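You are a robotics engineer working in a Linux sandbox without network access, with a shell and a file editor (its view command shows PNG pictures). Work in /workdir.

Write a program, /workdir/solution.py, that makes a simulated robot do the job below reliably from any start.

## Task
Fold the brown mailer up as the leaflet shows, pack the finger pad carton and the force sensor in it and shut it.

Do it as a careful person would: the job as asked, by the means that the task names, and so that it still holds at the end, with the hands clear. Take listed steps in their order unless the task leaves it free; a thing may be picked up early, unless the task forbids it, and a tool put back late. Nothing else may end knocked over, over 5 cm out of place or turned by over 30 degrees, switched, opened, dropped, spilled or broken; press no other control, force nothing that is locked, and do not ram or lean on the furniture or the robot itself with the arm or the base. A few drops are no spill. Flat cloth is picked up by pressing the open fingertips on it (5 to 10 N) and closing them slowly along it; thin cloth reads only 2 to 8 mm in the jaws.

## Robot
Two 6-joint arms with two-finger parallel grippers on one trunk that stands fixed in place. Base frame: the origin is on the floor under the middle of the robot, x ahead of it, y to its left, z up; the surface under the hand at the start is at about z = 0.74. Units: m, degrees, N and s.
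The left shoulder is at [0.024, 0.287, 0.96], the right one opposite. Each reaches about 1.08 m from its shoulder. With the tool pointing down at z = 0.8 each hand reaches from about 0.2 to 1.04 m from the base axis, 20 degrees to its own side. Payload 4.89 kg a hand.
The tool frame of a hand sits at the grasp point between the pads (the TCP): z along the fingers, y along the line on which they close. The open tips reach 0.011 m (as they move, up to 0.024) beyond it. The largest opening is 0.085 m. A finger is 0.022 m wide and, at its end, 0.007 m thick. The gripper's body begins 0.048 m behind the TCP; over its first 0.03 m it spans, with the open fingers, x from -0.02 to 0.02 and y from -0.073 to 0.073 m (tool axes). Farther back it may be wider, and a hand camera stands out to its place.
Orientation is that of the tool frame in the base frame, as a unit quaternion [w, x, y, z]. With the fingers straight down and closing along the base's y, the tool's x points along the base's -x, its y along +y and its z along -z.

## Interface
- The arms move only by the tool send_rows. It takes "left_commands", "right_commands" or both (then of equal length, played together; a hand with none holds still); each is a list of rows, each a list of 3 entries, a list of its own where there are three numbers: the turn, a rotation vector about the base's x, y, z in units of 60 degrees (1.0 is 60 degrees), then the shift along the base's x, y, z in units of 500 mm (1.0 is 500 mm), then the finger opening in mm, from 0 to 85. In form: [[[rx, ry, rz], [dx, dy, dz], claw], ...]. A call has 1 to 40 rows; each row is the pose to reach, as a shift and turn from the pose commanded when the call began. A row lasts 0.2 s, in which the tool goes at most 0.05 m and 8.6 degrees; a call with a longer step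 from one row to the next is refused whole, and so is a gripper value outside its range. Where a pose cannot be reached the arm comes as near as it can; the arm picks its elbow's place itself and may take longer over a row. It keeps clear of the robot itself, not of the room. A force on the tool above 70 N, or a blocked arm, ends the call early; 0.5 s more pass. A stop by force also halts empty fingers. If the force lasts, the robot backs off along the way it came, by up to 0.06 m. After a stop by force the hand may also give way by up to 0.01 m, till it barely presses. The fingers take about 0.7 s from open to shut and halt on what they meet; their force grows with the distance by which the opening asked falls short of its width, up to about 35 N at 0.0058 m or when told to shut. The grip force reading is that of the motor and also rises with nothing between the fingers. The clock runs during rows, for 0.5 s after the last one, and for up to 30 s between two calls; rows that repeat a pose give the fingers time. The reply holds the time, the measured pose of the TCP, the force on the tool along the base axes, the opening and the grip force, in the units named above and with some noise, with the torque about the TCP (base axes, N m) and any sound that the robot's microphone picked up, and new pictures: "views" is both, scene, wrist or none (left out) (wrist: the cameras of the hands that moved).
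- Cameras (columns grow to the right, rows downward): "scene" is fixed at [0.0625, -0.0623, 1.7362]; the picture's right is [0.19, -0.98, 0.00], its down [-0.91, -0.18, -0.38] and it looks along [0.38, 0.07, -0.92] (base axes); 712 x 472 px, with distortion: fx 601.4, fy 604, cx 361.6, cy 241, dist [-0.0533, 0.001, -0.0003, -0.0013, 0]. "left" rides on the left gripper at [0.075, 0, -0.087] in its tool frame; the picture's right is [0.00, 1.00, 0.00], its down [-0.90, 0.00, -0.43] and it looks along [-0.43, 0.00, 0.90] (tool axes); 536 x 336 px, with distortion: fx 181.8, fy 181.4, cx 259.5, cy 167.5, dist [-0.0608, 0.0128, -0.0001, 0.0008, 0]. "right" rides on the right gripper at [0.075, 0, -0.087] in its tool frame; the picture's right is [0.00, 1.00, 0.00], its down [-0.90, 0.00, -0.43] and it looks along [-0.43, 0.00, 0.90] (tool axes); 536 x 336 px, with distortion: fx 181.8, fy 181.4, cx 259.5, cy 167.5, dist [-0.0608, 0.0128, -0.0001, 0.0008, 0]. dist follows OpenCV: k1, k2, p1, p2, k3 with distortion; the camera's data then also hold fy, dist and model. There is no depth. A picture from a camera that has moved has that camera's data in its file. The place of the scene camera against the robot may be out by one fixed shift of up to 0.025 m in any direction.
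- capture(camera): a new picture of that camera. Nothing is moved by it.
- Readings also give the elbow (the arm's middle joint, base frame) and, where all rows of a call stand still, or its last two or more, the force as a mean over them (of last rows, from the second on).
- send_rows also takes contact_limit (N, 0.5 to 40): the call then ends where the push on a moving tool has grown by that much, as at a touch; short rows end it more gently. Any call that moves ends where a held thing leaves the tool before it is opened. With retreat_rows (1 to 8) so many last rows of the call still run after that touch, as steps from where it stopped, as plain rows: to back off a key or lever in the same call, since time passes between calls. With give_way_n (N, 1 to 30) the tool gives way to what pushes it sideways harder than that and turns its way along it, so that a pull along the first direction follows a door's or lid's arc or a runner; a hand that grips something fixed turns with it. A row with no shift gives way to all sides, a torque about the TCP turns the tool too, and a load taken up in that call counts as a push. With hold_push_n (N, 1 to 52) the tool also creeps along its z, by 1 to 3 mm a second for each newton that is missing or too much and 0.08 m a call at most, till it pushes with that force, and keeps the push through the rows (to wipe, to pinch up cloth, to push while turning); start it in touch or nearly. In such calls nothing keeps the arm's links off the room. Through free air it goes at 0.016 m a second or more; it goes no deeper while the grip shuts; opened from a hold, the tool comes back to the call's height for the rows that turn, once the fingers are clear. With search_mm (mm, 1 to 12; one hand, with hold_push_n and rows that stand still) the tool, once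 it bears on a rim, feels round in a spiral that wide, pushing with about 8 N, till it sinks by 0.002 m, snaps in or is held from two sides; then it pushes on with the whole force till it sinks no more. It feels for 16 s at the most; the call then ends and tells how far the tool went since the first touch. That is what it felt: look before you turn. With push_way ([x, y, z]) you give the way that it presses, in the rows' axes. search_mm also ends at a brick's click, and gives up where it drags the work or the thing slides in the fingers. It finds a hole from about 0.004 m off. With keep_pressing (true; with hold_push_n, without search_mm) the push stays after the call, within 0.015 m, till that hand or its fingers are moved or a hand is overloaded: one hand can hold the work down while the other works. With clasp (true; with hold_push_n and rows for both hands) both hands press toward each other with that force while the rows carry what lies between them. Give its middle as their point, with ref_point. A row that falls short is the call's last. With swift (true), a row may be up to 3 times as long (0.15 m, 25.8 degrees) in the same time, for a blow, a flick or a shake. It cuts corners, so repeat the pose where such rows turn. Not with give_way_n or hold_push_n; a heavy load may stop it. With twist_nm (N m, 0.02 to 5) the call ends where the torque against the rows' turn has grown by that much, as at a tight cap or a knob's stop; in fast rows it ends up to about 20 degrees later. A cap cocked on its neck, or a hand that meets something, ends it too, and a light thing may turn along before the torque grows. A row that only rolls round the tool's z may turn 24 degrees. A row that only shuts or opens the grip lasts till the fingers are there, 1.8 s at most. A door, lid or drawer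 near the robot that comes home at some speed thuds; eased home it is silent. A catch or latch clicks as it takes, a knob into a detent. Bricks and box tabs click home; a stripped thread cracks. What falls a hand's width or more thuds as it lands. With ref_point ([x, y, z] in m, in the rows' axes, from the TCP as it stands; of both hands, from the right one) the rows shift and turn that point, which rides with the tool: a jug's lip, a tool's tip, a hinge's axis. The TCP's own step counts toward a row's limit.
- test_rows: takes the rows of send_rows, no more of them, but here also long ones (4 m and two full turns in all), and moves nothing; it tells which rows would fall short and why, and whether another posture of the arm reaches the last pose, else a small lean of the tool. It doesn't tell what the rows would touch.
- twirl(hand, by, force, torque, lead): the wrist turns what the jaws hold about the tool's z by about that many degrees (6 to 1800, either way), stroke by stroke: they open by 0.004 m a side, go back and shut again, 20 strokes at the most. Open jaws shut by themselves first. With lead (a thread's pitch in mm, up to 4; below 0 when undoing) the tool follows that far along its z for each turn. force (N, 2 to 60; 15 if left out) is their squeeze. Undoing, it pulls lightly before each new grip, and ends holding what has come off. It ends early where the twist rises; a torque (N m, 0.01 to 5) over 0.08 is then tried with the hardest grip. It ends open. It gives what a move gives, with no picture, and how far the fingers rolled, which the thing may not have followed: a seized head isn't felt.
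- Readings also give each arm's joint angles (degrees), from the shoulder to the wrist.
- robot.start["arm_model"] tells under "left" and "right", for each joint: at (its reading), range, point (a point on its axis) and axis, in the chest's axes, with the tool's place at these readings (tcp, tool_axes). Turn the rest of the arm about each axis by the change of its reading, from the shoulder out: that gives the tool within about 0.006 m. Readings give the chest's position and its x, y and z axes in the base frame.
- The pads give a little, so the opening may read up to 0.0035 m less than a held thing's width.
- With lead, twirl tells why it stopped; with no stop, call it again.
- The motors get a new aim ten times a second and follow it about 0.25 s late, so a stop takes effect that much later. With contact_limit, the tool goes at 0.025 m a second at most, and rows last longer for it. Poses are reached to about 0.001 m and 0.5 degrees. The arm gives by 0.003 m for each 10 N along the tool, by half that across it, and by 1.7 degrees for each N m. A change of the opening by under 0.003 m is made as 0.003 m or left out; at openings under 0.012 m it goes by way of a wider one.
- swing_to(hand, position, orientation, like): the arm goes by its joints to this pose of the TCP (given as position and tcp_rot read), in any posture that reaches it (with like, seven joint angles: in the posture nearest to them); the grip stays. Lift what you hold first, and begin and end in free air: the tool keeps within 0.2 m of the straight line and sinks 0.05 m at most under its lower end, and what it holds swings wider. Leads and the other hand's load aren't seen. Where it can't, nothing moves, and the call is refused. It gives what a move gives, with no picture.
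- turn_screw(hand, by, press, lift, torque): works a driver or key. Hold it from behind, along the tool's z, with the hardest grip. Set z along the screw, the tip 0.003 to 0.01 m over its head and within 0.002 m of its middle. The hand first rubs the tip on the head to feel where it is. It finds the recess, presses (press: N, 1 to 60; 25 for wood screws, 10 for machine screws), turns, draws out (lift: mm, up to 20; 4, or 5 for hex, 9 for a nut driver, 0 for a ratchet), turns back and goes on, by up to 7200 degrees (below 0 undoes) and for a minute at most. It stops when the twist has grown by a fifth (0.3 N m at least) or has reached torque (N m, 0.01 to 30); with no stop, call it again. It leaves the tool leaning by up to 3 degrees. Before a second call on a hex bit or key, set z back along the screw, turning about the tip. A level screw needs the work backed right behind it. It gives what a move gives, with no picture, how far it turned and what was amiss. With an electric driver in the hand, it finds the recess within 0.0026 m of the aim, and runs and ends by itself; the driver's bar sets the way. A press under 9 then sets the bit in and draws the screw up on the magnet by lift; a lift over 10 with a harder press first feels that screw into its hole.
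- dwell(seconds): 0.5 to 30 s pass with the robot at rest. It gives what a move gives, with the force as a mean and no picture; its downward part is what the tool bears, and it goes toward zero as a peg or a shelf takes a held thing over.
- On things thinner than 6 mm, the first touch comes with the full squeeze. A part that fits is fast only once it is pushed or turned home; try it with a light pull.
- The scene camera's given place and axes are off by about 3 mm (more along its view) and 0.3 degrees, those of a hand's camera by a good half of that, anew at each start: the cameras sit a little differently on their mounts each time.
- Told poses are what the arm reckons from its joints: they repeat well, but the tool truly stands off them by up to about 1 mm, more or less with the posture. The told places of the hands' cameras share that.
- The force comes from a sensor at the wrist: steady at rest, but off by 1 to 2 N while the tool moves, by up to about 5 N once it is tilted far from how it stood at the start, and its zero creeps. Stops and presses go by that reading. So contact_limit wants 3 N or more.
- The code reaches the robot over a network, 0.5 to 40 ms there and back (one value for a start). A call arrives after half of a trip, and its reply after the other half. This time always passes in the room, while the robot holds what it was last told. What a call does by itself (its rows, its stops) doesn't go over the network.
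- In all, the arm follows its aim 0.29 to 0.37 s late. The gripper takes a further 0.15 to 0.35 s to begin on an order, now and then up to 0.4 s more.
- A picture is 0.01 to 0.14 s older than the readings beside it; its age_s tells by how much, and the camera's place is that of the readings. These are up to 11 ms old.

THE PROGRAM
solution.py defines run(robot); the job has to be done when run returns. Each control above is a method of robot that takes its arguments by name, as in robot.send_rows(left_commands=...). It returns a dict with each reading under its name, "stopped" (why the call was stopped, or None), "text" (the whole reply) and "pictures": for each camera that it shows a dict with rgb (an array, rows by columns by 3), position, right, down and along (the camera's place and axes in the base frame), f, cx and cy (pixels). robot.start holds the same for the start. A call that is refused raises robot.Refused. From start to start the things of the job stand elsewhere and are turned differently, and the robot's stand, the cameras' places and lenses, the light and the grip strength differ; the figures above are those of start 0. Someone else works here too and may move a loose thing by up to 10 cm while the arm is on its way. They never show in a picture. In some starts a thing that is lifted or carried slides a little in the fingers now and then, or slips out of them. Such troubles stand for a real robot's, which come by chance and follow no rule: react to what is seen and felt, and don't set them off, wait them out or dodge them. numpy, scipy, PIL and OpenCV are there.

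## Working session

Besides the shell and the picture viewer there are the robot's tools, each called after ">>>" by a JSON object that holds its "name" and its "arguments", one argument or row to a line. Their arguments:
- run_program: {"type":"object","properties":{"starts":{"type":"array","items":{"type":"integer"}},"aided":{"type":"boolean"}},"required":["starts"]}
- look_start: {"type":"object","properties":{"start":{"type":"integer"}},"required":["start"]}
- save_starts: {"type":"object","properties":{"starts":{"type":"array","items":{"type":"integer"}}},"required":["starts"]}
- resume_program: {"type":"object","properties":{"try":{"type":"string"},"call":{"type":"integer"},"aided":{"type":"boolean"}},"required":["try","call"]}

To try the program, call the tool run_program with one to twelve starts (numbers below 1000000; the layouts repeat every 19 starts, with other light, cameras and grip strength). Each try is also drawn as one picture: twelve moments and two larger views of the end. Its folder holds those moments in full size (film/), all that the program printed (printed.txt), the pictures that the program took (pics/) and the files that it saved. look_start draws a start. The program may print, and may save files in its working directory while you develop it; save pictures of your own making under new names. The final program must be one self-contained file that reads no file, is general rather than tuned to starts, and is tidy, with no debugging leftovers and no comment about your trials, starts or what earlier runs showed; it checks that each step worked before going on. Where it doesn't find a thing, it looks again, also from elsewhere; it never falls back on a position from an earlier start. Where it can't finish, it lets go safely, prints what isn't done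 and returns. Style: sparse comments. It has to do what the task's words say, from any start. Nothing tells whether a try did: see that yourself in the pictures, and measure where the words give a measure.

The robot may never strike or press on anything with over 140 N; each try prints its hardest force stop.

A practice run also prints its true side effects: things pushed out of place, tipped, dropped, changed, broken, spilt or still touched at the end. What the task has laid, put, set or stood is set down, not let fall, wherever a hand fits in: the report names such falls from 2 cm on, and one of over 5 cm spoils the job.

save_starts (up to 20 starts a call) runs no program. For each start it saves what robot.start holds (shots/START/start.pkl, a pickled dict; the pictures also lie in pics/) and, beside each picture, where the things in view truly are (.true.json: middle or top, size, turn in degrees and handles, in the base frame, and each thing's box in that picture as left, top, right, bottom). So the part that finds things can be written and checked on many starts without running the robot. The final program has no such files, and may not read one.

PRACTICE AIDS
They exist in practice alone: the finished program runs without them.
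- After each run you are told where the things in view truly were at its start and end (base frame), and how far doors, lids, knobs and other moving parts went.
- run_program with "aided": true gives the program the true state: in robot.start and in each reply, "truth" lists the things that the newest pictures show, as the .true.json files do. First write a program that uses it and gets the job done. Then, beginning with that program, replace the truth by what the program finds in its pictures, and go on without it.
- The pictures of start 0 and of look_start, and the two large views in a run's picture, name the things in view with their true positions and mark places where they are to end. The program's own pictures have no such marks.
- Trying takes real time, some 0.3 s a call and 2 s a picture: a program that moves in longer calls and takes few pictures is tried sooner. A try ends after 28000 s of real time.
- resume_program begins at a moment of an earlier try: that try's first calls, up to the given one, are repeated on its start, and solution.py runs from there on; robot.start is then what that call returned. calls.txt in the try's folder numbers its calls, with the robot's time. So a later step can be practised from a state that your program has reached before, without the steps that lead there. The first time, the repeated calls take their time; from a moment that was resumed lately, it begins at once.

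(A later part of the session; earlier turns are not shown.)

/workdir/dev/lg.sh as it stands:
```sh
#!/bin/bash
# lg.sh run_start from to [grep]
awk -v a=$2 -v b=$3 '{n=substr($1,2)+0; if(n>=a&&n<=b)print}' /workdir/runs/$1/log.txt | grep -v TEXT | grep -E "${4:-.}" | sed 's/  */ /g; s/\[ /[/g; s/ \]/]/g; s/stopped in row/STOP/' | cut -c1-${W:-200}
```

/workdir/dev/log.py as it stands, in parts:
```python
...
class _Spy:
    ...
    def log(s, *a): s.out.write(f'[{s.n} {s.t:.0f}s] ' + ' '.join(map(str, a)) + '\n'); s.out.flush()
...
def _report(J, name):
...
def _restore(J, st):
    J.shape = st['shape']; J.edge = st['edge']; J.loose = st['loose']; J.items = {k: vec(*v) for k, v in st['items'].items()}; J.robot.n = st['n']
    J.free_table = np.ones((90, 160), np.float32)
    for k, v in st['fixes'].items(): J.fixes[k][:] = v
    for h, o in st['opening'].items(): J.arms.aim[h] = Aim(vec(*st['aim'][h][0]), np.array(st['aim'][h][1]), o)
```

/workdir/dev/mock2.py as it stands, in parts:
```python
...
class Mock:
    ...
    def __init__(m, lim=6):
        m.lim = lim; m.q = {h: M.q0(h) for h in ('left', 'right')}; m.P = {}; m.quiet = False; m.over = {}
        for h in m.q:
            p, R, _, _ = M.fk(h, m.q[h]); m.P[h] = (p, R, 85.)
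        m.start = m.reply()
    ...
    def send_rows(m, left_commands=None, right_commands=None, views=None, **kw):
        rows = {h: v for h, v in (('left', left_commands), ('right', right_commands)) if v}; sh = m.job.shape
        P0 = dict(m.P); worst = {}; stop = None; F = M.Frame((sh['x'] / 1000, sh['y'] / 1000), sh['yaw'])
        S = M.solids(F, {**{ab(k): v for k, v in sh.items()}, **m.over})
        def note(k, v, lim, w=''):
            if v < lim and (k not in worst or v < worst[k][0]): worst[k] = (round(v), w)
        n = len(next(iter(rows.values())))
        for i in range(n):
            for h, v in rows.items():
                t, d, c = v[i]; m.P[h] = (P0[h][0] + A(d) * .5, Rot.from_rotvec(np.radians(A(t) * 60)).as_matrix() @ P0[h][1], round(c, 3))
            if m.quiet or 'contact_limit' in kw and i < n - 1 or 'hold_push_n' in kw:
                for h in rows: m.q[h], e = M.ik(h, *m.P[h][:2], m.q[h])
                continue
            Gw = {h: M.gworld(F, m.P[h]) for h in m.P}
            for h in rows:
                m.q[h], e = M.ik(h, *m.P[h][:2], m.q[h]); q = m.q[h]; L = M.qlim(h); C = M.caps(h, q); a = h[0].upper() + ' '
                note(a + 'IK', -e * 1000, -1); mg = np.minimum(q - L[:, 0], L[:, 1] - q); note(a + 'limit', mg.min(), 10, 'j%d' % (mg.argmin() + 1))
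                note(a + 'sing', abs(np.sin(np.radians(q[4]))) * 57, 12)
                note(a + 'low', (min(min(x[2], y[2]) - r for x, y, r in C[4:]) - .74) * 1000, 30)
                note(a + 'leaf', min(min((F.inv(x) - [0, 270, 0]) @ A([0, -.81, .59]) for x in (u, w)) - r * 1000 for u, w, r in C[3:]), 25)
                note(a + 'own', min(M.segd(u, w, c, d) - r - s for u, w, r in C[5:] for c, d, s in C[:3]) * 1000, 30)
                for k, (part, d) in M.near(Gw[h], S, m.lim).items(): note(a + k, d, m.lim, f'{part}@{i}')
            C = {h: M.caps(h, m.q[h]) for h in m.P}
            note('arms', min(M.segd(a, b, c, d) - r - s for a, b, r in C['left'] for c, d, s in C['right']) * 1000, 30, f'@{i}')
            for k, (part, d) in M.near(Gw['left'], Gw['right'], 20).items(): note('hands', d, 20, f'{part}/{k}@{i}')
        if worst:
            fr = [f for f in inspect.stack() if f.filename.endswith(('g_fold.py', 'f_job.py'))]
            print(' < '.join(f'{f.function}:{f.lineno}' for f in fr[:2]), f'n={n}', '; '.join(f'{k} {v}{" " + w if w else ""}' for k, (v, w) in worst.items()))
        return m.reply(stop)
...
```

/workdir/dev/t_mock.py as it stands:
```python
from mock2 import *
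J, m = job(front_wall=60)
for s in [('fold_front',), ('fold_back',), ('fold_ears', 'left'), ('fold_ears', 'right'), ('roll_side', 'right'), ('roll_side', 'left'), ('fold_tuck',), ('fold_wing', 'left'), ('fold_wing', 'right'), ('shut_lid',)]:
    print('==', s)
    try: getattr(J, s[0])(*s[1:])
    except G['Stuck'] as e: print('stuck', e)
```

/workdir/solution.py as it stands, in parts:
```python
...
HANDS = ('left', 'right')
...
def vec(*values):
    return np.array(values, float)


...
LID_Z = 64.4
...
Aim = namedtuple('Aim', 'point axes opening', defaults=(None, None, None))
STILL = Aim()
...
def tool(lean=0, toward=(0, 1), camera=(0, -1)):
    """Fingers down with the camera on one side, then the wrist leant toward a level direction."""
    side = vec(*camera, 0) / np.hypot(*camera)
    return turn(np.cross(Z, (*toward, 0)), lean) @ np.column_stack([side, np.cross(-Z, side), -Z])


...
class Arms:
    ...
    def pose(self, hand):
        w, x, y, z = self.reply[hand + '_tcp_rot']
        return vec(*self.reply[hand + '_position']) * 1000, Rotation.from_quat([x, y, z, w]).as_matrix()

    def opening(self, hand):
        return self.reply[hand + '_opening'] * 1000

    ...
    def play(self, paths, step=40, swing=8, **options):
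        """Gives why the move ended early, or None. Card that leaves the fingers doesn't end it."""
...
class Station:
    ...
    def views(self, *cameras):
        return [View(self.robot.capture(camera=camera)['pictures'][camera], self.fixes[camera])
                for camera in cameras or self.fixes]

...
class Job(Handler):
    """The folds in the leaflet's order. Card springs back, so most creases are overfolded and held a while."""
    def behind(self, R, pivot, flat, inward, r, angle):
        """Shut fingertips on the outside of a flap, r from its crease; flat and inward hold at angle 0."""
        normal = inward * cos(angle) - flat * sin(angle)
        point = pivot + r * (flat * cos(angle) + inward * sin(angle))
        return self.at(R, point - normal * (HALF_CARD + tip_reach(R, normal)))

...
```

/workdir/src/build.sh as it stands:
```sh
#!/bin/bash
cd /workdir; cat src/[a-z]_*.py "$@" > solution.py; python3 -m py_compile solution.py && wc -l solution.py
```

View /workdir/runs/035_start7/film.png

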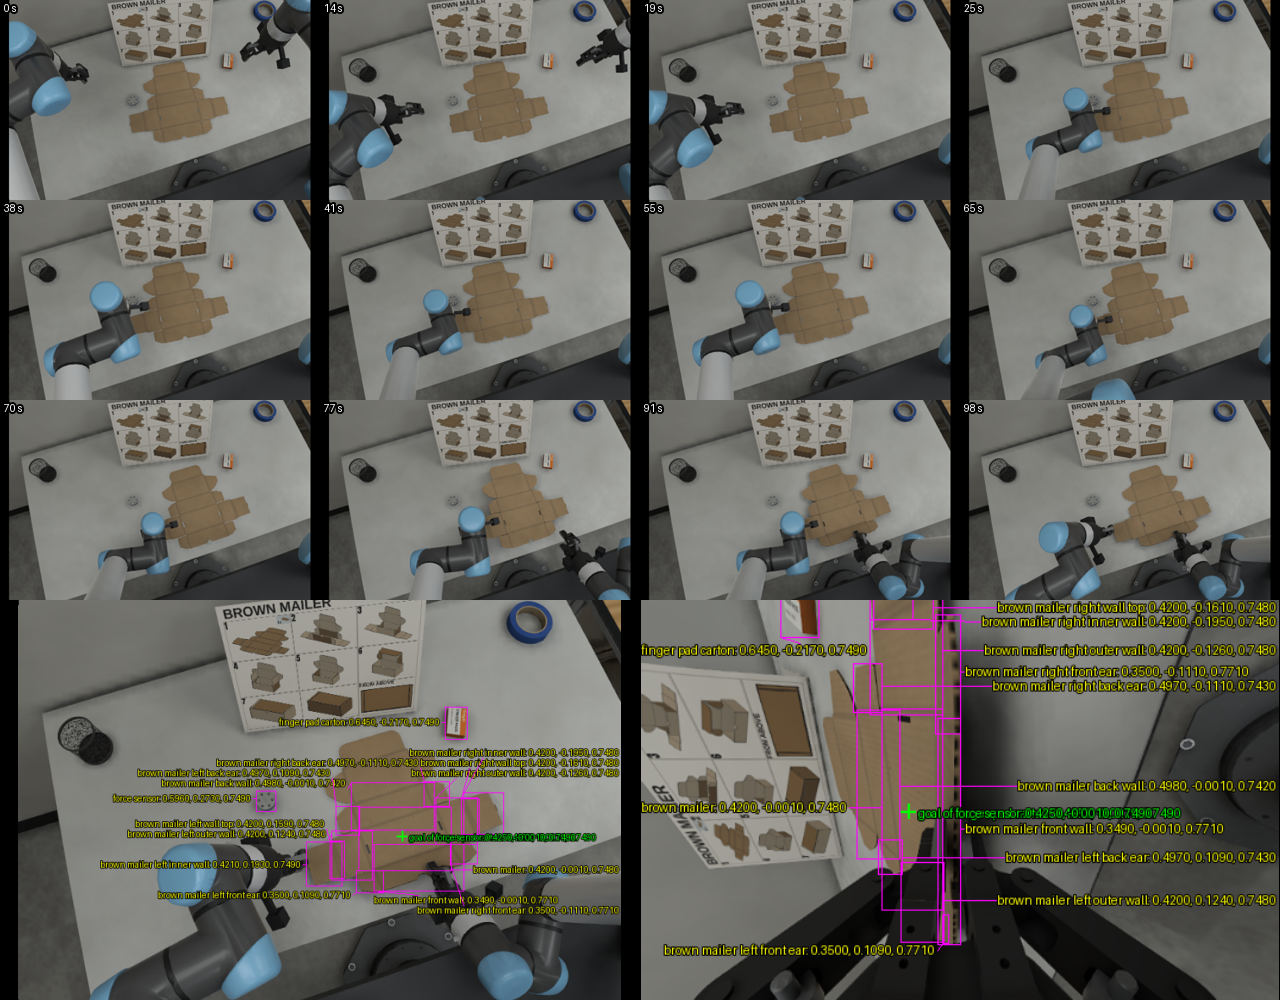

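```bash
cd /workdir; W=170 dev/lg.sh 035_start8 105 129 "look|pinch 78[89]|lay_out"; grep TEXT runs/035_start8/log.txt | cut -c1-420; echo; W=260 dev/lg.sh 035_start2 75 217 "look|STOP|heard|>"
```

```text
[107 135s] look left scene [391.9 -12.4 -83.9] agree 0.66 doubt [0.2 0.2 0.1] fits 1 | ERR [-1. -0.5 0.] z0 t0 
[110 137s] look left scene [391.9 -12.7 -83.9] agree 0.67 doubt [0.2 0.2 0.1] fits 1 | ERR [-1. -0.9 -0.] z0 t0 
[114 144s] pinch 789 s 10 l [-218.9 -3. 2.] o80.7 F[1.7 0.7 6.9] r [454.3 -10.1 250.1] o85.0 F[0.7 0.2 -0.3] 
[115 146s] lay_out 815 s 2 l [-219.4 -2.9 4.5] o85.0 F[0.2 0.2 -0.2] r [454.3 -10.1 250.1] o85.0 F[0.2 0.4 -0.1] 
[116 148s] lay_out 816 s 6 l [-219.1 -4.1 188.8] o85.0 F[-0.2 -0.4 0.1] r [454.2 -10. 250.] o85.0 F[-0.2 -0.6 0.2] 
[117 149s] lay_out 805 s 1 l [-219. -4.1 188.8] o85.0 F[-0.2 -0.5 0.2] r [454.3 -10.1 250.1] o85.0 F[-0.4 -0.4 0.] 
[120 150s] look left scene [389.5 -13.2 -83.] agree 0.65 doubt [0.2 0.2 0.1] fits 1 | ERR [-0.7 -0.7 -0.1] z0 t0 
[123 152s] look left scene [389.5 -13.2 -83.] agree 0.67 doubt [0.2 0.2 0.1] fits 1 | ERR [-0.7 -0.7 -0.] z0 t0 
[127 160s] pinch 789 s 10 l [-219.2 -3.3 2.2] o80.7 F[0.5 1.4 7.3] r [453.8 -15.5 250.1] o85.0 F[-0.6 -0.1 -0.2] 
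[128 162s] lay_out 815 s 2 l [-219.1 -2.9 4.8] o85.0 F[0.3 0.2 0.1] r [453.8 -15.4 250.1] o85.0 F[-0.7 0.1 -0.2] 
[129 164s] lay_out 816 s 6 l [-219.4 -3.4 189.4] o85.0 F[0.8 0.1 -0.1] r [453.7 -15.3 250.] o85.0 F[-0.7 0.2 0.3] 
[129 164s] STUCK lay_out: the blank could not be laid square [389.5 -13.2 -83.] 
[1 3s] TEXT t: 3.4 | left_position: [0.5094, 0.1098, 0.8901] | left_tcp_rot: [0.001, -0.706, 0.708, -0.001] | left_contact_force: [-0.1, -0.5, -0.1] | left_wrist_torque: [0.09, -0.01, 0.01] | left_opening: 0.085 | left_gripper_force: 0.1 | left_joint angles: [20.5, 15.9, 0.0, 111.3, 127.4, 90.1, 110.4] | left_elbow: [0.1671, 0.3728, 1.3689] | right_position: [0.5094, -0.3098, 0.89] | right_tcp_rot: [0.001, 0.707, 0.7
[20 28s] TEXT t: 27.9 | left_position: [0.5373, 0.2092, 0.7661] | left_tcp_rot: [0.07, 0.001, 0.998, 0.002] | left_contact_force: [0.6, 0.0, 0.1] | left_wrist_torque: [0.02, 0.07, 0.01] | left_opening: 0.0449 | left_gripper_force: 17.0 | left_joint angles: [9.7, 26.8, 0.0, 125.5, 160.2, 91.5, 9.5] | left_elbow: [0.248, 0.3811, 1.3391] | right_position: [0.5092, -0.4299, 1.0001] | right_tcp_rot: [0.0, 0.0, 0.985, 0.17
[34 43s] TEXT t: 42.7 | left_position: [0.4301, 0.47, 1.0011] | left_tcp_rot: [0.001, -0.003, 0.976, -0.219] | left_contact_force: [1.3, -0.7, -1.4] | left_wrist_torque: [0.01, 0.22, -0.05] | left_opening: 0.0827 | left_gripper_force: 0.1 | left_joint angles: [-42.2, -12.2, 0.0, 120.9, 91.1, 71.4, -44.8] | left_elbow: [-0.002, 0.355, 1.375] | right_position: [0.7048, -0.2052, 0.7548] | right_tcp_rot: [-0.006, 0.165, 
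[77 94s] TEXT t: 93.6 | left_position: [0.43, 0.47, 1.0011] | left_tcp_rot: [0.001, -0.003, 0.976, -0.219] | left_contact_force: [1.4, -1.3, -1.2] | left_wrist_torque: [0.09, 0.22, -0.06] | left_opening: 0.0827 | left_gripper_force: 0.0 | left_joint angles: [-42.2, -12.2, 0.0, 120.9, 91.1, 71.4, -44.8] | left_elbow: [-0.002, 0.355, 1.3752] | right_position: [0.651, -0.2351, 0.756] | right_tcp_rot: [0.004, 0.265, 0.96
[97 125s] TEXT t: 124.7 | left_position: [0.307, 0.1555, 0.754] | left_tcp_rot: [0.003, 0.831, -0.556, -0.002] | left_contact_force: [-0.1, -0.2, 1.2] | left_wrist_torque: [-0.09, 0.07, 0.02] | left_opening: 0.0784 | left_gripper_force: 0.5 | left_joint angles: [25.0, 15.7, 0.0, 146.3, 161.7, 89.7, 137.4] | left_elbow: [0.1611, 0.365, 1.369] | right_position: [0.4301, -0.4701, 0.9998] | right_tcp_rot: [-0.002, 0.0, 0

[77 95s] look left scene [412.6 3.9 -89.5] agree 0.81 doubt [0.2 0.2 0.1] fits 1 | ERR [0.8 1. 0.5] z0 t0 
[83 103s] look left scene [411.2 3.3 -88.7] agree 0.75 doubt [0.2 0.2 0.1] fits 1 | ERR [0.8 1. 0.5] z0 t0 
[87 108s] look [420.6 0.1 -89.9] agree 0.77 doubt [0.2 0.1 0.1] fits 1 | ERR [0.3 0.8 0.4] z0 t0 
[100 143s] look [417. 0.2 -89.7] fw=52.5 agree 0.73 doubt [0.2 0.2 0.1 0.3] fits 1 | ERR [0.7 0.8 0.4] z0 t0 fw=52.2
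[111 169s] look [417.1 -0.1 -89.9] fw=82.2 agree 0.67 doubt [0.1 0.2 0.1 0.3] fits 1 | ERR [0.5 0.9 0.3] z0 t0 
[111 169s] > fold_back 
[111 169s] > raise_back 
[141 248s] look [417.9 -0.6 -90.2] fw=81.9 bw=78.5 l=2.0 t=0.6 agree 0.60 doubt [0.2 0.3 0.1 0.3 0.5 0.8 0.9] fits 1 | ERR [0.6 0.4 0.3] z-0 t0 rlw=-5.0
[141 248s] > fold_ears left
[141 248s] > hold_front right
[145 257s] > fold_ear left front
[149 275s] > fold_ear left back
[159 300s] look [418.1 0.3 -89.9] fw=82.4 bw=67.8 l=1.8 t=0.7 lfe=85.0 lbe=85.0 agree 0.61 doubt [0.1 0.2 0.1 0.3 0.5 0.9 1.] fits 1 | ERR [0.5 0.7 0.3] z-0 t0 lbe=83.7 lfe=91.2 rlw=-5.0
[159 300s] > fold_ears right
[159 300s] > hold_front left
[163 309s] > fold_ear right front
[167 326s] > fold_ear right back
[177 351s] look [419.5 1.1 -89.5] fw=82.6 bw=69.2 l=1.5 t=0.4 lfe=85.0 lbe=85.0 rfe=85.0 rbe=85.0 agree 0.66 doubt [0.1 0.2 0.1 0.3 0.5 0.9 0.9] fits 1 | ERR [0.9 1.1 0.3] z-0 t0 lbe=83.6 lfe=91.2 rbe=84.6 rfe=91.6 rlw=-5.1
[177 351s] > roll_side right
[177 351s] > hold_front left
[195 392s] > push_upright right
[201 411s] roll_side 1028 s 12 l [-27.5 -47.3 37.9] o2.7 F[-0.7 -2.7 -0.6] r [87.1 0.4 65.7] o0.0 F[-2.2 1.5 21.1] heard: click
[207 418s] look [420.7 0.7 -89.3] fw=87.8 bw=87.2 l=1.6 t=0.6 lfe=85.0 lbe=85.0 rfe=85.0 rbe=85.0 row=90.0 rwt=90.0 riw=90.0 agree 0.67 doubt [0.2 0.2 0.1 0.8 0.5 0.9 0.8] fits 1 | ERR [0.6 0.8 0.3] z0 t0 lbe=83.6 lfe=91.1 rbe=89.4 rfe=89.4 riw=85.4 rlw=-5.1 r
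[207 418s] > roll_side left
[207 418s] > hold_front right
```

View /workdir/runs/035_start8/film.png

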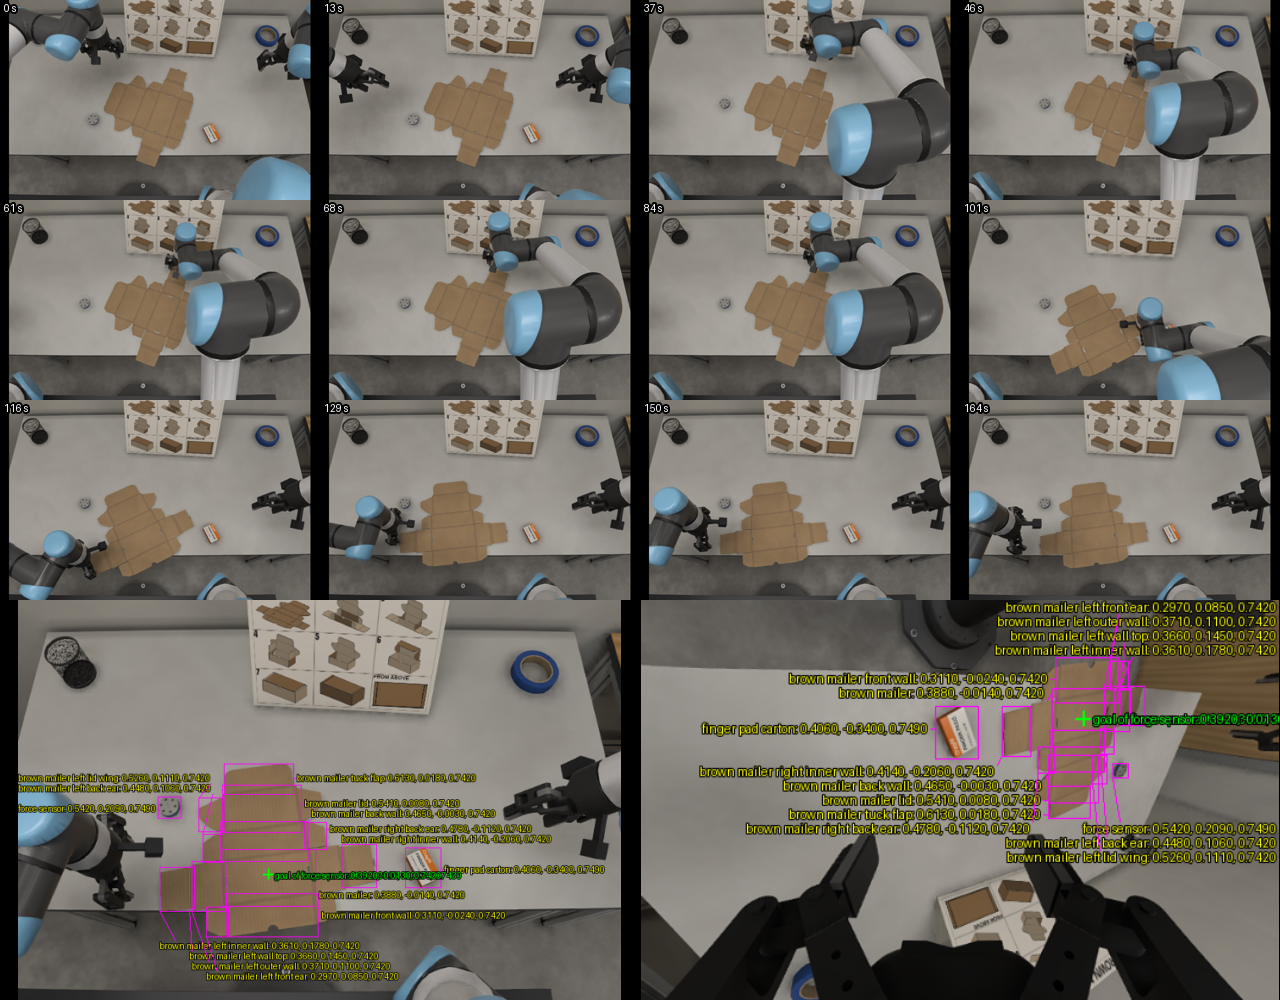

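```bash
cd /workdir; for s in 1 2 4 5 11 13 14 16 17; do echo "== $s"; W=150 dev/lg.sh 034_start$s 0 400 "left the tool|lay_out 809"| sed 's/(\(left\|right\) hand): the//'; done; W=190 dev/lg.sh 035_start13 0 400 "left the tool|lay_out 809|pinch 789|look  "; grep -h "gripper_force" runs/035_start*/log.txt | grep -o "left_opening: [0-9.]* | left_gripper_force: [0-9.]*"; cat runs/035_start8/calls.txt | sed -n 76,80p | cut -c1-300
```

```text
== 1
[38 52s] lay_out 809 s 21 l [-244.4 171.6 250.] o85.2 F[-1. 0.6 -0.1] r [306.7 -236.4 1.8] o82.8 F[0.8 0.5 -0.1] 
[83 108s] lay_out 809 s 21 l [-221.6 5.7 1.3] o82.8 F[0.6 0.8 -0.5] r [464.2 3.9 249.7] o85.2 F[0.9 0.2 -1.] 
== 2
[51 72s] lay_out 809 s 21 l [-138.4 -41.5 1.4] o78.0 F[0.5 -0.1 1.9] r [551.4 157.6 250.1] o85.3 F[0.1 -0.4 -0.6] STOP 15  held thing 
[52 74s] lay_out 809 s 7 l [-101.5 -51.6 1.1] o78.4 F[1.4 1.5 3.2] r [551.3 157.7 250.1] o85.3 F[0.3 -0.4 -0.5] 
[71 95s] lay_out 809 s 21 l [-213.4 9.1 1.3] o82.8 F[-0.3 -0.6 0.1] r [471.5 30.2 250.1] o85.3 F[-0.3 0.1 -1.] 
== 4
[61 80s] pinch 789 s 12 l [-438.7 302.4 250.8] o85.1 F[0.5 -0.4 2.] r [219. -1.5 3.] o76.9 F[0.1 -0.7 2.4] STOP 12  held thing left t
[104 134s] lay_out 809 s 21 l [-448.3 291.8 250.8] o85.1 F[0.8 0. 1.5] r [132.7 -70.9 1.4] o82.8 F[0.4 -0.3 -0.3] 
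[123 160s] lay_out 809 s 21 l [-220.5 2.4 0.1] o82.8 F[-0.5 0.4 0.5] r [464.4 9.3 250.1] o85.1 F[1.9 0.5 0.4] 
== 5
[51 68s] lay_out 809 s 28 l [-389.4 350.6 250.4] o85.2 F[1.3 1.6 -1.1] r [36.5 -185.2 1.5] o82.8 F[0.5 0.2 0.1] 
[83 108s] lay_out 809 s 21 l [-223.2 16.6 1.3] o82.8 F[0.1 -0.1 -0.1] r [462.6 -5.6 250.4] o85.2 F[-1.2 -0.8 0.1] 
== 11
[25 40s] lay_out 809 s 40 l [-210.4 539.4 250.6] o85.3 F[-0.2 0.5 0.6] r [-77.1 -133.7 1.9] o82.9 F[0.4 -0.4 0.3] 
[26 41s] lay_out 809 s 1 l [-210.5 539.5 250.7] o85.3 F[-0.1 0.5 0.8] r [-85.4 -133. 1.5] o82.9 F[0.4 -0.5 0.1] 
[45 67s] lay_out 809 s 21 l [-219.4 1.6 1.3] o82.9 F[-0.1 -0.2 0.4] r [463.3 10.7 249.8] o85.3 F[-0.5 -0.2 0.9] 
== 13
[44 57s] lay_out 809 s 40 l [90.9 -119.7 1.4] o82.8 F[-0.1 -0.2 0.1] r [-350.9 310. 249.7] o85.2 F[-1.4 -1.7 1.3] 
[45 62s] lay_out 809 s 21 l [253.3 -10.1 1.7] o82.8 F[0.5 -0.2 0.] r [-350.8 310.1 249.7] o85.2 F[-1.8 -1.5 1.3] 
== 14
[32 44s] park 726 s 12 l [-317.5 132.8 212.5] o65.5 F[0.3 -0.4 0.4] r [232.6 169.3 19.7] o62.3 F[0. 0.7 0.2] STOP 12  held thing left
[52 70s] lay_out 809 s 21 l [-318.2 -3.8 1.5] o82.8 F[-0.3 0. -0.5] r [359.6 91.9 250.7] o85.1 F[-0.4 0.5 0.2] 
== 16
[38 53s] lay_out 809 s 21 l [-240. -174.5 1.5] o82.8 F[0. -0.8 -0.5] r [303. 243.8 250.3] o85.2 F[0.9 2.1 0.7] 
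== 17
[51 71s] lay_out 809 s 28 l [-159.6 -272.6 1.4] o82.9 F[0.3 0.1 0.2] r [310.3 226.6 250.] o85.1 F[0.2 0.5 -1.7] 
[35 47s] pinch 789 s 10 l [-219.7 -3.5 2.3] o79.2 F[-2.2 -0.5 5.] r [-351.9 307.6 249.7] o85.2 F[-1.6 -1.7 1.2] 
[48 62s] pinch 789 s 10 l [-220.3 -2.9 2.1] o79.2 F[-2.4 -0.8 5.4] r [-346.3 315.5 249.7] o85.2 F[-1.5 -1.7 1.1] 
[61 78s] pinch 789 s 10 l [-219.3 -4. 2.1] o78.4 F[-1. -0.7 2.4] r [-342.3 321.8 249.6] o85.2 F[-1.4 -1.7 1.5] STOP 10 (left hand): the held thing left the tool; the commanded pose is now th
[62 79s] pinch 789 s 2 l [-219. -4.9 2.] o79.6 F[-0.8 2.5 7.] r [-342.1 321.8 249.7] o85.2 F[-1.1 -2. 1.3] 
[75 95s] pinch 789 s 10 l [-218.8 -3.4 0.6] o82.8 F[-0.1 0.1 1.5] r [-331.1 337.7 249.6] o85.2 F[-1. -1.7 1.6] 
[80 95s] look [540.7 -3.8 122.6] agree 0.59 doubt [0.3 0.2 0.1] fits 3 | ERR [-1. 0.3 0.1] z0 t0 
[81 104s] lay_out 809 s 40 l [89.5 -118.2 1.3] o82.8 F[-0.4 -0.6 0.4] r [-328.6 342.1 249.6] o85.2 F[-1.2 -2. 1.5] 
[82 109s] lay_out 809 s 21 l [253.3 -18.3 1.6] o82.8 F[0.6 0.3 0.5] r [-328.6 342. 249.6] o85.2 F[-1.1 -1.5 1.5] 
[85 109s] look [417.6 0.3 -90.] agree 0.61 doubt [0.2 0.2 0.1] fits 1 | ERR [-1.2 0.4 0.] z0 t0 
[90 121s] fork_front 893 s 5 l [-219. 2.2 15.8] o78.8 F[-0.1 0.1 1.] r [27.4 -80.6 40.8] o61.2 F[-0.7 0.4 2.1] STOP 5 (left hand): the held thing left the tool; the commanded pose is now the
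left_opening: 0.0852 | left_gripper_force: 0.1
left_opening: 0.0444 | left_gripper_force: 35.2
left_opening: 0.0784 | left_gripper_force: 0.0
left_opening: 0.0853 | left_gripper_force: 0.0
left_opening: 0.0444 | left_gripper_force: 43.1
left_opening: 0.0656 | left_gripper_force: 0.1
left_opening: 0.078 | left_gripper_force: 0.6
left_opening: 0.0 | left_gripper_force: 34.8
left_opening: 0.0852 | left_gripper_force: 0.0
left_opening: 0.0852 | left_gripper_force: 0.1
left_opening: 0.085 | left_gripper_force: 0.1
left_opening: 0.0449 | left_gripper_force: 17.0
left_opening: 0.0827 | left_gripper_force: 0.1
left_opening: 0.0827 | left_gripper_force: 0.0
left_opening: 0.0784 | left_gripper_force: 0.5
76 91.1 s capture
77 93.6 s send_rows
78 101.2 s send_rows
79 101.3 s capture
80 101.3 s capture
```

```bash
cd /workdir; W=150 dev/lg.sh 035_start2 178 217 | grep -v look
```

```text
[178 355s] grip_front 860 s 15 l [-28.1 -56.5 77.1] o35.2 F[-1.3 -1.3 0.1] r [240.4 -13. 175.1] o0.0 F[0.2 -0.5 -0.8] 
[179 357s] grip_front 861 s 1 l [-28.4 -51.4 38.4] o35.2 F[-1.1 -1.1 -0.2] r [240.3 -13.1 175.1] o0.0 F[0. -0.5 -0.7] 
[180 359s] grip_front 862 s 2 l [-28. -51.2 37.4] o2.7 F[-1. -1.3 0.4] r [240.3 -13.1 175.1] o0.0 F[0.1 -0.4 -0.7] 
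[181 360s] hold_front 867 s 2 l [-28.1 -47.4 37.5] o2.7 F[-1.9 -1.5 0.5] r [240.3 -13.1 175.1] o0.0 F[0. -0.6 -0.8] 
[182 362s] roll_side 1005 s 5 l [-28. -47.2 37.4] o2.7 F[-1. -1.4 -0.2] r [249.6 -0. 9.3] o0.0 F[-0.2 -1.3 -0.4] 
[183 364s] roll_side 1006 s 6 l [-27.5 -57.3 87.6] o2.7 F[-1. -0.7 -0.5] r [249.6 -0.2 9.2] o0.0 F[-0.2 -1.3 -0.1] 
[184 366s] roll_side 1008 s 2 l [-29.1 -57.3 87.6] o2.7 F[-1.6 4.1 -0.5] r [207.8 0.5 9.3] o0.0 F[1.2 -5.5 -0.1] 
[185 368s] roll_side 1009 s 5 l [-27.7 -47.1 37.8] o2.7 F[-1.3 -1.5 0.1] r [206.8 -0.2 9.2] o0.0 F[-0.1 -1.1 -1.1] 
[186 374s] roll_side 1010 s 13 l [-27.7 -46.9 37.9] o2.7 F[-1.6 -1.3 -0.3] r [107.2 0.3 106.7] o0.0 F[-0.3 -2.4 -0.3] 
[187 379s] roll_side 1013 s 12 l [-27.7 -46.9 37.7] o2.7 F[-1.6 -1.4 -0.5] r [48.5 0.1 68.1] o0.0 F[0.4 -1.3 1.1] 
[188 380s] roll_side 1015 s 4 l [-27.5 -47. 37.8] o2.7 F[-1.7 -1.7 -0.6] r [78.5 -0.1 69.7] o60.4 F[1. 0.5 0.1] 
[189 383s] roll_side 1016 s 9 l [-27.6 -47. 37.8] o2.7 F[-1.4 -1.8 -0.9] r [81.5 0.1 26.6] o36.0 F[-0.6 0.7 0.9] 
[190 384s] roll_side 1019 s 3 l [-27.6 -47.2 37.7] o2.7 F[-2.2 -1.3 -0.4] r [83.8 -0.1 24.5] o25.2 F[0.6 -0.3 -0.1] 
[191 386s] roll_side 1019 s 3 l [-27.7 -47.2 37.8] o2.7 F[-0.2 -2.2 -1.] r [86.7 -0.5 24.6] o20.8 F[0.5 0.6 0.1] 
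[192 388s] roll_side 1019 s 3 l [-27.6 -47.1 37.7] o2.7 F[-0.9 -1. -0.5] r [88.7 -0.5 24.6] o13.6 F[-0.1 0.1 -0.2] STOP 3 (right hand): the held thing
[193 389s] roll_side 1019 s 1 l [-27.6 -47.1 37.7] o2.7 F[-1.1 -1. -0.4] r [88.8 -0.4 24.6] o13.6 F[-0.1 0. -0.6] 
[194 390s] roll_side 1019 s 3 l [-28.2 -47.2 37.8] o2.7 F[-1.5 1.3 -0.5] r [90.4 -0.3 23.8] o9.2 F[0.1 -3.1 -0.4] 
[195 392s] roll_side 1021 s 4 l [-27.6 -47.1 37.7] o2.7 F[-1.1 -0.8 -0.6] r [90.2 -0.1 84.7] o30.0 F[-0.4 0.6 -0.7] 
[195 392s] > push_upright right
[196 398s] push_upright 1044 s 24 l [-27.8 -47.1 37.8] o2.7 F[-1.1 -1.2 -0.7] r [75.3 80.4 30.1] o0.0 F[0.4 -0.5 0.4] 
[197 400s] push_upright 1045 s 10 l [-27.5 -47.4 37.7] o3.2 F[-2.8 -1.4 -0.3] r [75.5 54.6 43.8] o0.0 F[0.5 0.4 -0.2] 
[198 405s] push_upright 1046 s 22 l [-27.5 -47.3 37.9] o2.7 F[-1.5 -1.4 -0.7] r [170.2 -5.4 120.2] o0.0 F[0. -0.5 -0.3] 
[199 407s] roll_side 1026 s 3 l [-27.7 -47.3 37.8] o2.7 F[-1.7 -1.4 -0.8] r [87.7 -0.1 84.6] o0.0 F[-0.2 -0.9 0.7] 
[200 408s] roll_side 1027 s 1 l [-27.5 -47.3 37.9] o2.7 F[-1.7 -1.1 -0.6] r [87.7 0.1 72.5] o0.0 F[0.3 -0.4 0.4] 
[201 411s] roll_side 1028 s 12 l [-27.5 -47.3 37.9] o2.7 F[-0.7 -2.7 -0.6] r [87.1 0.4 65.7] o0.0 F[-2.2 1.5 21.1] heard: click
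[202 412s] roll_side 1029 s 3 l [-27.6 -47.3 37.8] o2.7 F[-1.7 -1.2 -0.6] r [88. -0.2 99.2] o0.0 F[-0.2 0.1 -0.3] 
[203 415s] free_front 870 s 8 l [-28.1 -50.5 123.] o34.8 F[-1.5 -1. -1.] r [87.9 -0.2 99.2] o0.0 F[-0.4 0.1 -0.4] 
[204 418s] rest 660 s 13 l [-240.2 -10.2 175.2] o0.0 F[-1.6 -1.5 -0.1] r [240. -9.9 174.9] o0.0 F[-0.1 -0.7 -0.5] 
[207 418s] > roll_side left
[207 418s] > hold_front right
[208 422s] grip_front 860 s 14 l [-240.6 -10.7 175.2] o0.0 F[-1.5 -1.6 -0.3] r [28.3 -49.4 77.8] o35.6 F[0.6 -0.7 -0.4] 
[209 424s] grip_front 861 s 1 l [-240.6 -10.7 175.2] o0.0 F[-1.7 -1.4 -0.2] r [28.8 -47.9 38.6] o35.6 F[-0.2 -1. -0.5] 
[210 426s] grip_front 862 s 2 l [-240.6 -10.7 175.2] o0.0 F[-1.5 -1.2 -0.2] r [28.3 -47.8 37.2] o2.7 F[0. -1.1 -0.3] 
[211 427s] hold_front 867 s 2 l [-240.5 -10.7 175.2] o0.0 F[-1.6 -1.4 -0.2] r [28.4 -47.8 37.2] o2.7 F[0. -1.1 -0.4] 
[212 429s] roll_side 1005 s 5 l [-249.5 -0. 9.6] o0.0 F[-2.7 -1.7 -0.2] r [28.2 -47.9 37.2] o2.7 F[0.1 -0.9 -0.5] 
[213 431s] roll_side 1006 s 6 l [-249.4 -0.3 9.5] o0.0 F[-2.7 -1.7 0.] r [28.4 -57.5 87.6] o2.7 F[0.5 -1.2 -1.3] 
[214 433s] roll_side 1008 s 2 l [-208. 1.1 9.8] o0.0 F[-1.5 5.8 -0.1] r [31.1 -57.4 86.8] o2.7 F[-0.7 -7.8 -0.7] 
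[215 435s] roll_side 1009 s 5 l [-206.5 0.6 9.2] o0.0 F[-1.9 -0.5 -0.5] r [28.7 -47.3 37.5] o2.7 F[-0.5 -1.4 0.2] 
[216 442s] roll_side 1010 s 13 l [-107.3 0.6 106.5] o0.0 F[-2. -0.5 -0.4] r [28.8 -47.2 37.5] o2.7 F[-0.4 -1.1 -0.5] 
[217 446s] roll_side 1013 s 12 l [-59.3 3.5 94.9] o0.0 F[-1.7 1.7 1.4] r [32. -46.7 37.4] o3.2 F[0.9 -3.1 -1.6] STOP 10 (left hand): the force on the 
[217 446s] STUCK roll_side: STOP 10 (left hand): the force on the tool changed by as much as was asked; the commanded pose now lies on the row's line,
```

```bash
cd /workdir; ls runs/035_start2/film; python3 - <<'E'
import cv2,glob,numpy as np
f=sorted(glob.glob('/workdir/runs/035_start2/film/*'))
print([ (x[-14:],cv2.imread(x).shape) for x in f[-3:]])
im=cv2.imread('/workdir/runs/035_start2/film.png'); cv2.imwrite('/workdir/v/a.png',im[400:])
E
cd dev; sed -i "s/if m.quiet or 'contact_limit' in kw and i < n - 1 or 'hold_push_n' in kw:/if m.quiet or 'hold_push_n' in kw:/; s/for k, (part, d) in M.near(Gw\[h\], S, m.lim).items(): note/for k, (part, d) in M.near(Gw[h], S if m.card and ('contact_limit' not in kw or i == n - 1) else {}, m.lim).items(): note/; s/m.over = {}/m.over = {}; m.card = True/; s/\* 1000, 30, f'@{i}')/* 1000, 60, f'@{i}')/; s/Gw\['right'\], 20).items(): note('hands', d, 20/Gw['right'], 35).items(): note('hands', d, 35/" mock2.py; sed -i 's/^for s in/m.card = len(sys.argv) > 1\nfor s in/' t_mock.py; python3 t_mock.py | cut -c1-200
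```

```text
00_0s.png
01_32s.png
02_57s.png
03_72s.png
04_94s.png
05_108s.png
06_153s.png
07_188s.png
08_262s.png
09_351s.png
10_397s.png
11_446s.png
[('lm/09_351s.png', (400, 640, 3)), ('lm/10_397s.png', (400, 640, 3)), ('lm/11_446s.png', (400, 640, 3))]
== ('fold_front',)
== ('fold_back',)
== ('fold_ears', 'left')
== ('fold_ears', 'right')
== ('roll_side', 'right')
== ('roll_side', 'left')
== ('fold_tuck',)
== ('fold_wing', 'left')
== ('fold_wing', 'right')
== ('shut_lid',)
shut_lid:329 n=13 arms 59 @12
shut_lid:330 n=12 arms 56 @10
shut_lid:331 n=5 arms 56 @0
```

View /workdir/v/a.png

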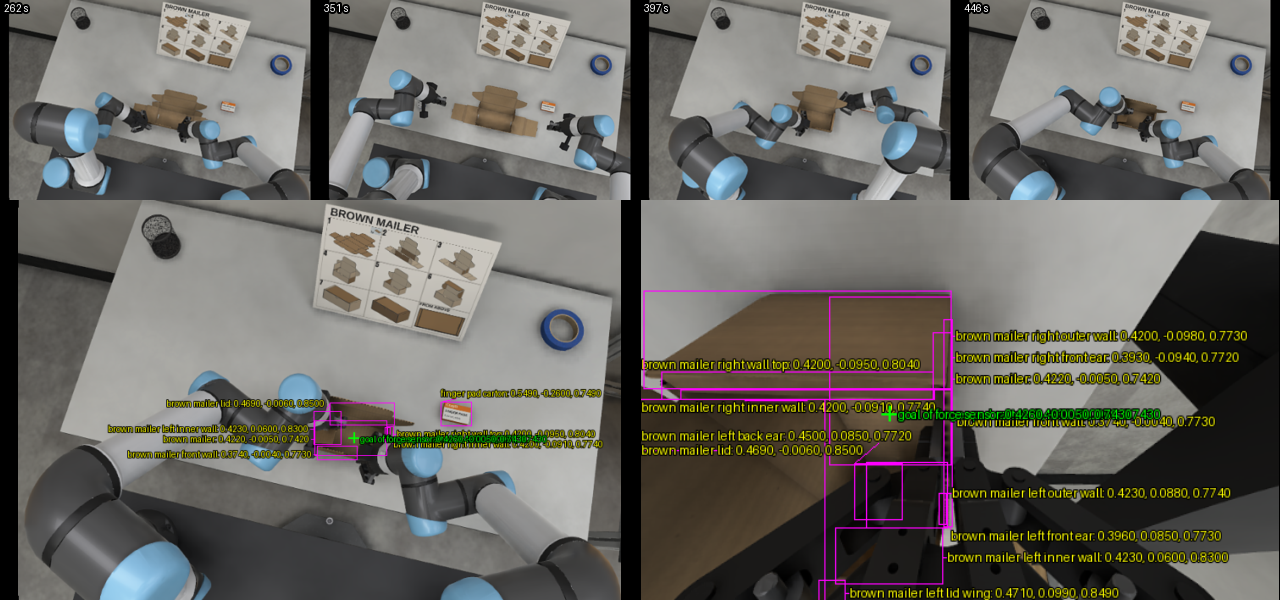

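```bash
cd /workdir; cat > dev/mkres.py <<'E'
"mkres.py run call body.py -> builds solution.py that restores the last state saved at or before call"
import sys, json, subprocess
run, call, body = sys.argv[1], int(sys.argv[2]), sys.argv[3]
st = [s for s in map(json.loads, open(f'/workdir/runs/{run}/states.txt')) if s['n'] <= call][-1]
exact = st['n'] == call; st['n'] = call; print(st['step'], exact)
open('/workdir/dev/_res.py', 'w').write(f"_ST = {st!r}\ndef _resume(robot, **opening):\n    J = Job(robot); _restore(J, _ST)\n    for h in HANDS:\n        if not {exact}: J.arms.aim[h] = Aim(*J.arms.pose(h), opening.get(h, 0 if J.arms.opening(h) < 5 else J.arms.opening(h)))\n    return J\n")
subprocess.run(['/workdir/src/build.sh', 'dev/log.py', 'dev/_res.py', body])
E
cat > dev/x.py <<'E'
def run(robot):
    J = _resume(robot); arms = J.arms; g = -1; hand = 'left'
    J.views('right', 'left', 'scene'); _report(J, 'T')
    for a in range(0, 89, 8):
        arms.play({hand: [J.behind(tool(np.interp(a, [0, 80], [35, 0]), (g, 0)), vec(g * (93 - a / 45), 0, LID_Z), Z, -g * X, 42, a), STILL, STILL]})
        J.views('right'); _report(J, f'T{a}')
    J.views('left', 'scene')
E
python3 dev/mkres.py 035_start2 216 dev/x.py
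```

```text
1265 solution.py
hold_front right False
```

>>> {"name": "resume_program", "arguments": {
  "try": "035_start2",
  "call": 216,
  "aided": true
}}

```text
start 2: the program ran to its end; ended at 459 s after 29 calls; force stops 0; side effects: spares mailer front is still touched; spares mailer flap is still touched; spares mailer left inner is still touched; picture: runs/036_start2/film.png
truly, at the start (base frame, m): brown mailer middle [0.443, 0.109, 0.741], turned -108.0 degrees; finger pad carton middle [0.451, -0.216, 0.749], turned -5.0 degrees; brown mailer inside top [0.447, 0.108, 0.743], turned -108.0 degrees; force sensor middle [0.448, 0.352, 0.749], turned -107.0 degrees; brown mailer right lid wing middle [0.557, -0.039, 0.741], turned to 0.0 degrees (shut 90.0, open 0.0); brown mailer left inner wall middle [0.504, 0.293, 0.741], turned to -0.0 degrees (shut 90.0, open 0.0); brown mailer right back ear middle [0.481, -0.02, 0.741], turned to 0.0 degrees (shut 90.0, open 0.0); brown mailer left wall top middle [0.494, 0.261, 0.741], turned to -0.0 degrees (shut 90.0, open 0.0); brown mailer left back ear middle [0.551, 0.19, 0.741], turned to 0.0 degrees (shut 90.0, open 0.0); brown mailer left outer wall middle [0.483, 0.228, 0.741], turned to -0.0 degrees (shut 90.0, open 0.0); brown mailer right inner wall middle [0.383, -0.075, 0.741], turned to -0.0 degrees (shut 90.0, open 0.0); brown mailer left lid wing middle [0.622, 0.16, 0.741], turned to 0.0 degrees (shut 90.0, open 0.0); brown mailer right wall top middle [0.393, -0.043, 0.741], turned to -0.0 degrees (shut 90.0, open 0.0); brown mailer right outer wall middle [0.404, -0.01, 0.741], turned to -0.0 degrees (shut 90.0, open 0.0); brown mailer lid middle [0.59, 0.061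, 0.741], turned to -0.0 degrees (shut 90.0, open 0.0); brown mailer tuck flap middle [0.659, 0.038, 0.741], turned to -0.0 degrees (shut 90.0, open 0.0)
truly, at the end (base frame, m): brown mailer middle [0.42, 0.0, 0.742], turned -89.0 degrees; finger pad carton middle [0.549, -0.26, 0.749], turned -90.0 degrees; brown mailer inside top [0.424, 0.0, 0.743], turned -89.0 degrees; force sensor middle [0.412, 0.39, 0.749], turned -106.0 degrees; brown mailer left inner wall middle [0.419, 0.056, 0.806], turned to 11.7 degrees (shut 90.0, open 0.0); brown mailer front wall middle [0.372, 0.0, 0.773], turned to 88.2 degrees (shut 90.0, open 0.0); brown mailer left wall top middle [0.419, 0.09, 0.805], turned to 77.2 degrees (shut 90.0, open 0.0); brown mailer right front ear middle [0.394, -0.09, 0.772], turned to 89.4 degrees (shut 90.0, open 0.0); brown mailer right wall top middle [0.421, -0.09, 0.804], turned to 93.6 degrees (shut 90.0, open 0.0); brown mailer left outer wall middle [0.418, 0.093, 0.773], turned to 90.4 degrees (shut 90.0, open 0.0); brown mailer lid middle [0.471, 0.001, 0.849], turned to -2.9 degrees (shut 90.0, open 0.0); brown mailer right inner wall middle [0.421, -0.086, 0.773], turned to 85.7 degrees (shut 90.0, open 0.0); brown mailer left lid wing middle [0.469, 0.106, 0.849], turned to 0.3 degrees (shut 90.0, open 0.0); brown mailer left back ear middle [0.445, 0.091, 0.772], turned to 90.0 degrees (shut 90.0, open 0.0); brown mailer left front ear middle [0.391, 0.089, 0.772], turned to 91.1 degrees (shut 90.0, open 0.0); brown mailer right outer wall middle [0.421, -0.093, 0.773], turned to 89.6 degrees (shut 90.0, open 0.0)
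truly, parts that move: brown mailer right lid wing turns from 90 (shut) to 0 (open) degrees: 0 at the start, -7.6 to 0.5 on the way, -5.2 at the end; brown mailer left inner wall turns from 90 (shut) to 0 (open) degrees: -0 at the start, -5.9 to 13.1 on the way, 11.7 at the end; brown mailer right back ear turns from 90 (shut) to 0 (open) degrees: 0 at the start, -4.6 to 146.7 on the way, 89.4 at the end; brown mailer left wall top turns from 90 (shut) to 0 (open) degrees: -0 at the start, -5.5 to 77.2 on the way, 77.2 at the end; brown mailer left back ear turns from 90 (shut) to 0 (open) degrees: 0 at the start, -4.6 to 146.6 on the way, 90 at the end; brown mailer left outer wall turns from 90 (shut) to 0 (open) degrees: -0 at the start, -2.2 to 90.4 on the way, 90.4 at the end; brown mailer right inner wall turns from 90 (shut) to 0 (open) degrees: -0 at the start, -0 to 109.9 on the way, 85.7 at the end; brown mailer left lid wing turns from 90 (shut) to 0 (open) degrees: 0 at the start, 0 to 1.1 on the way, 0.3 at the end
```

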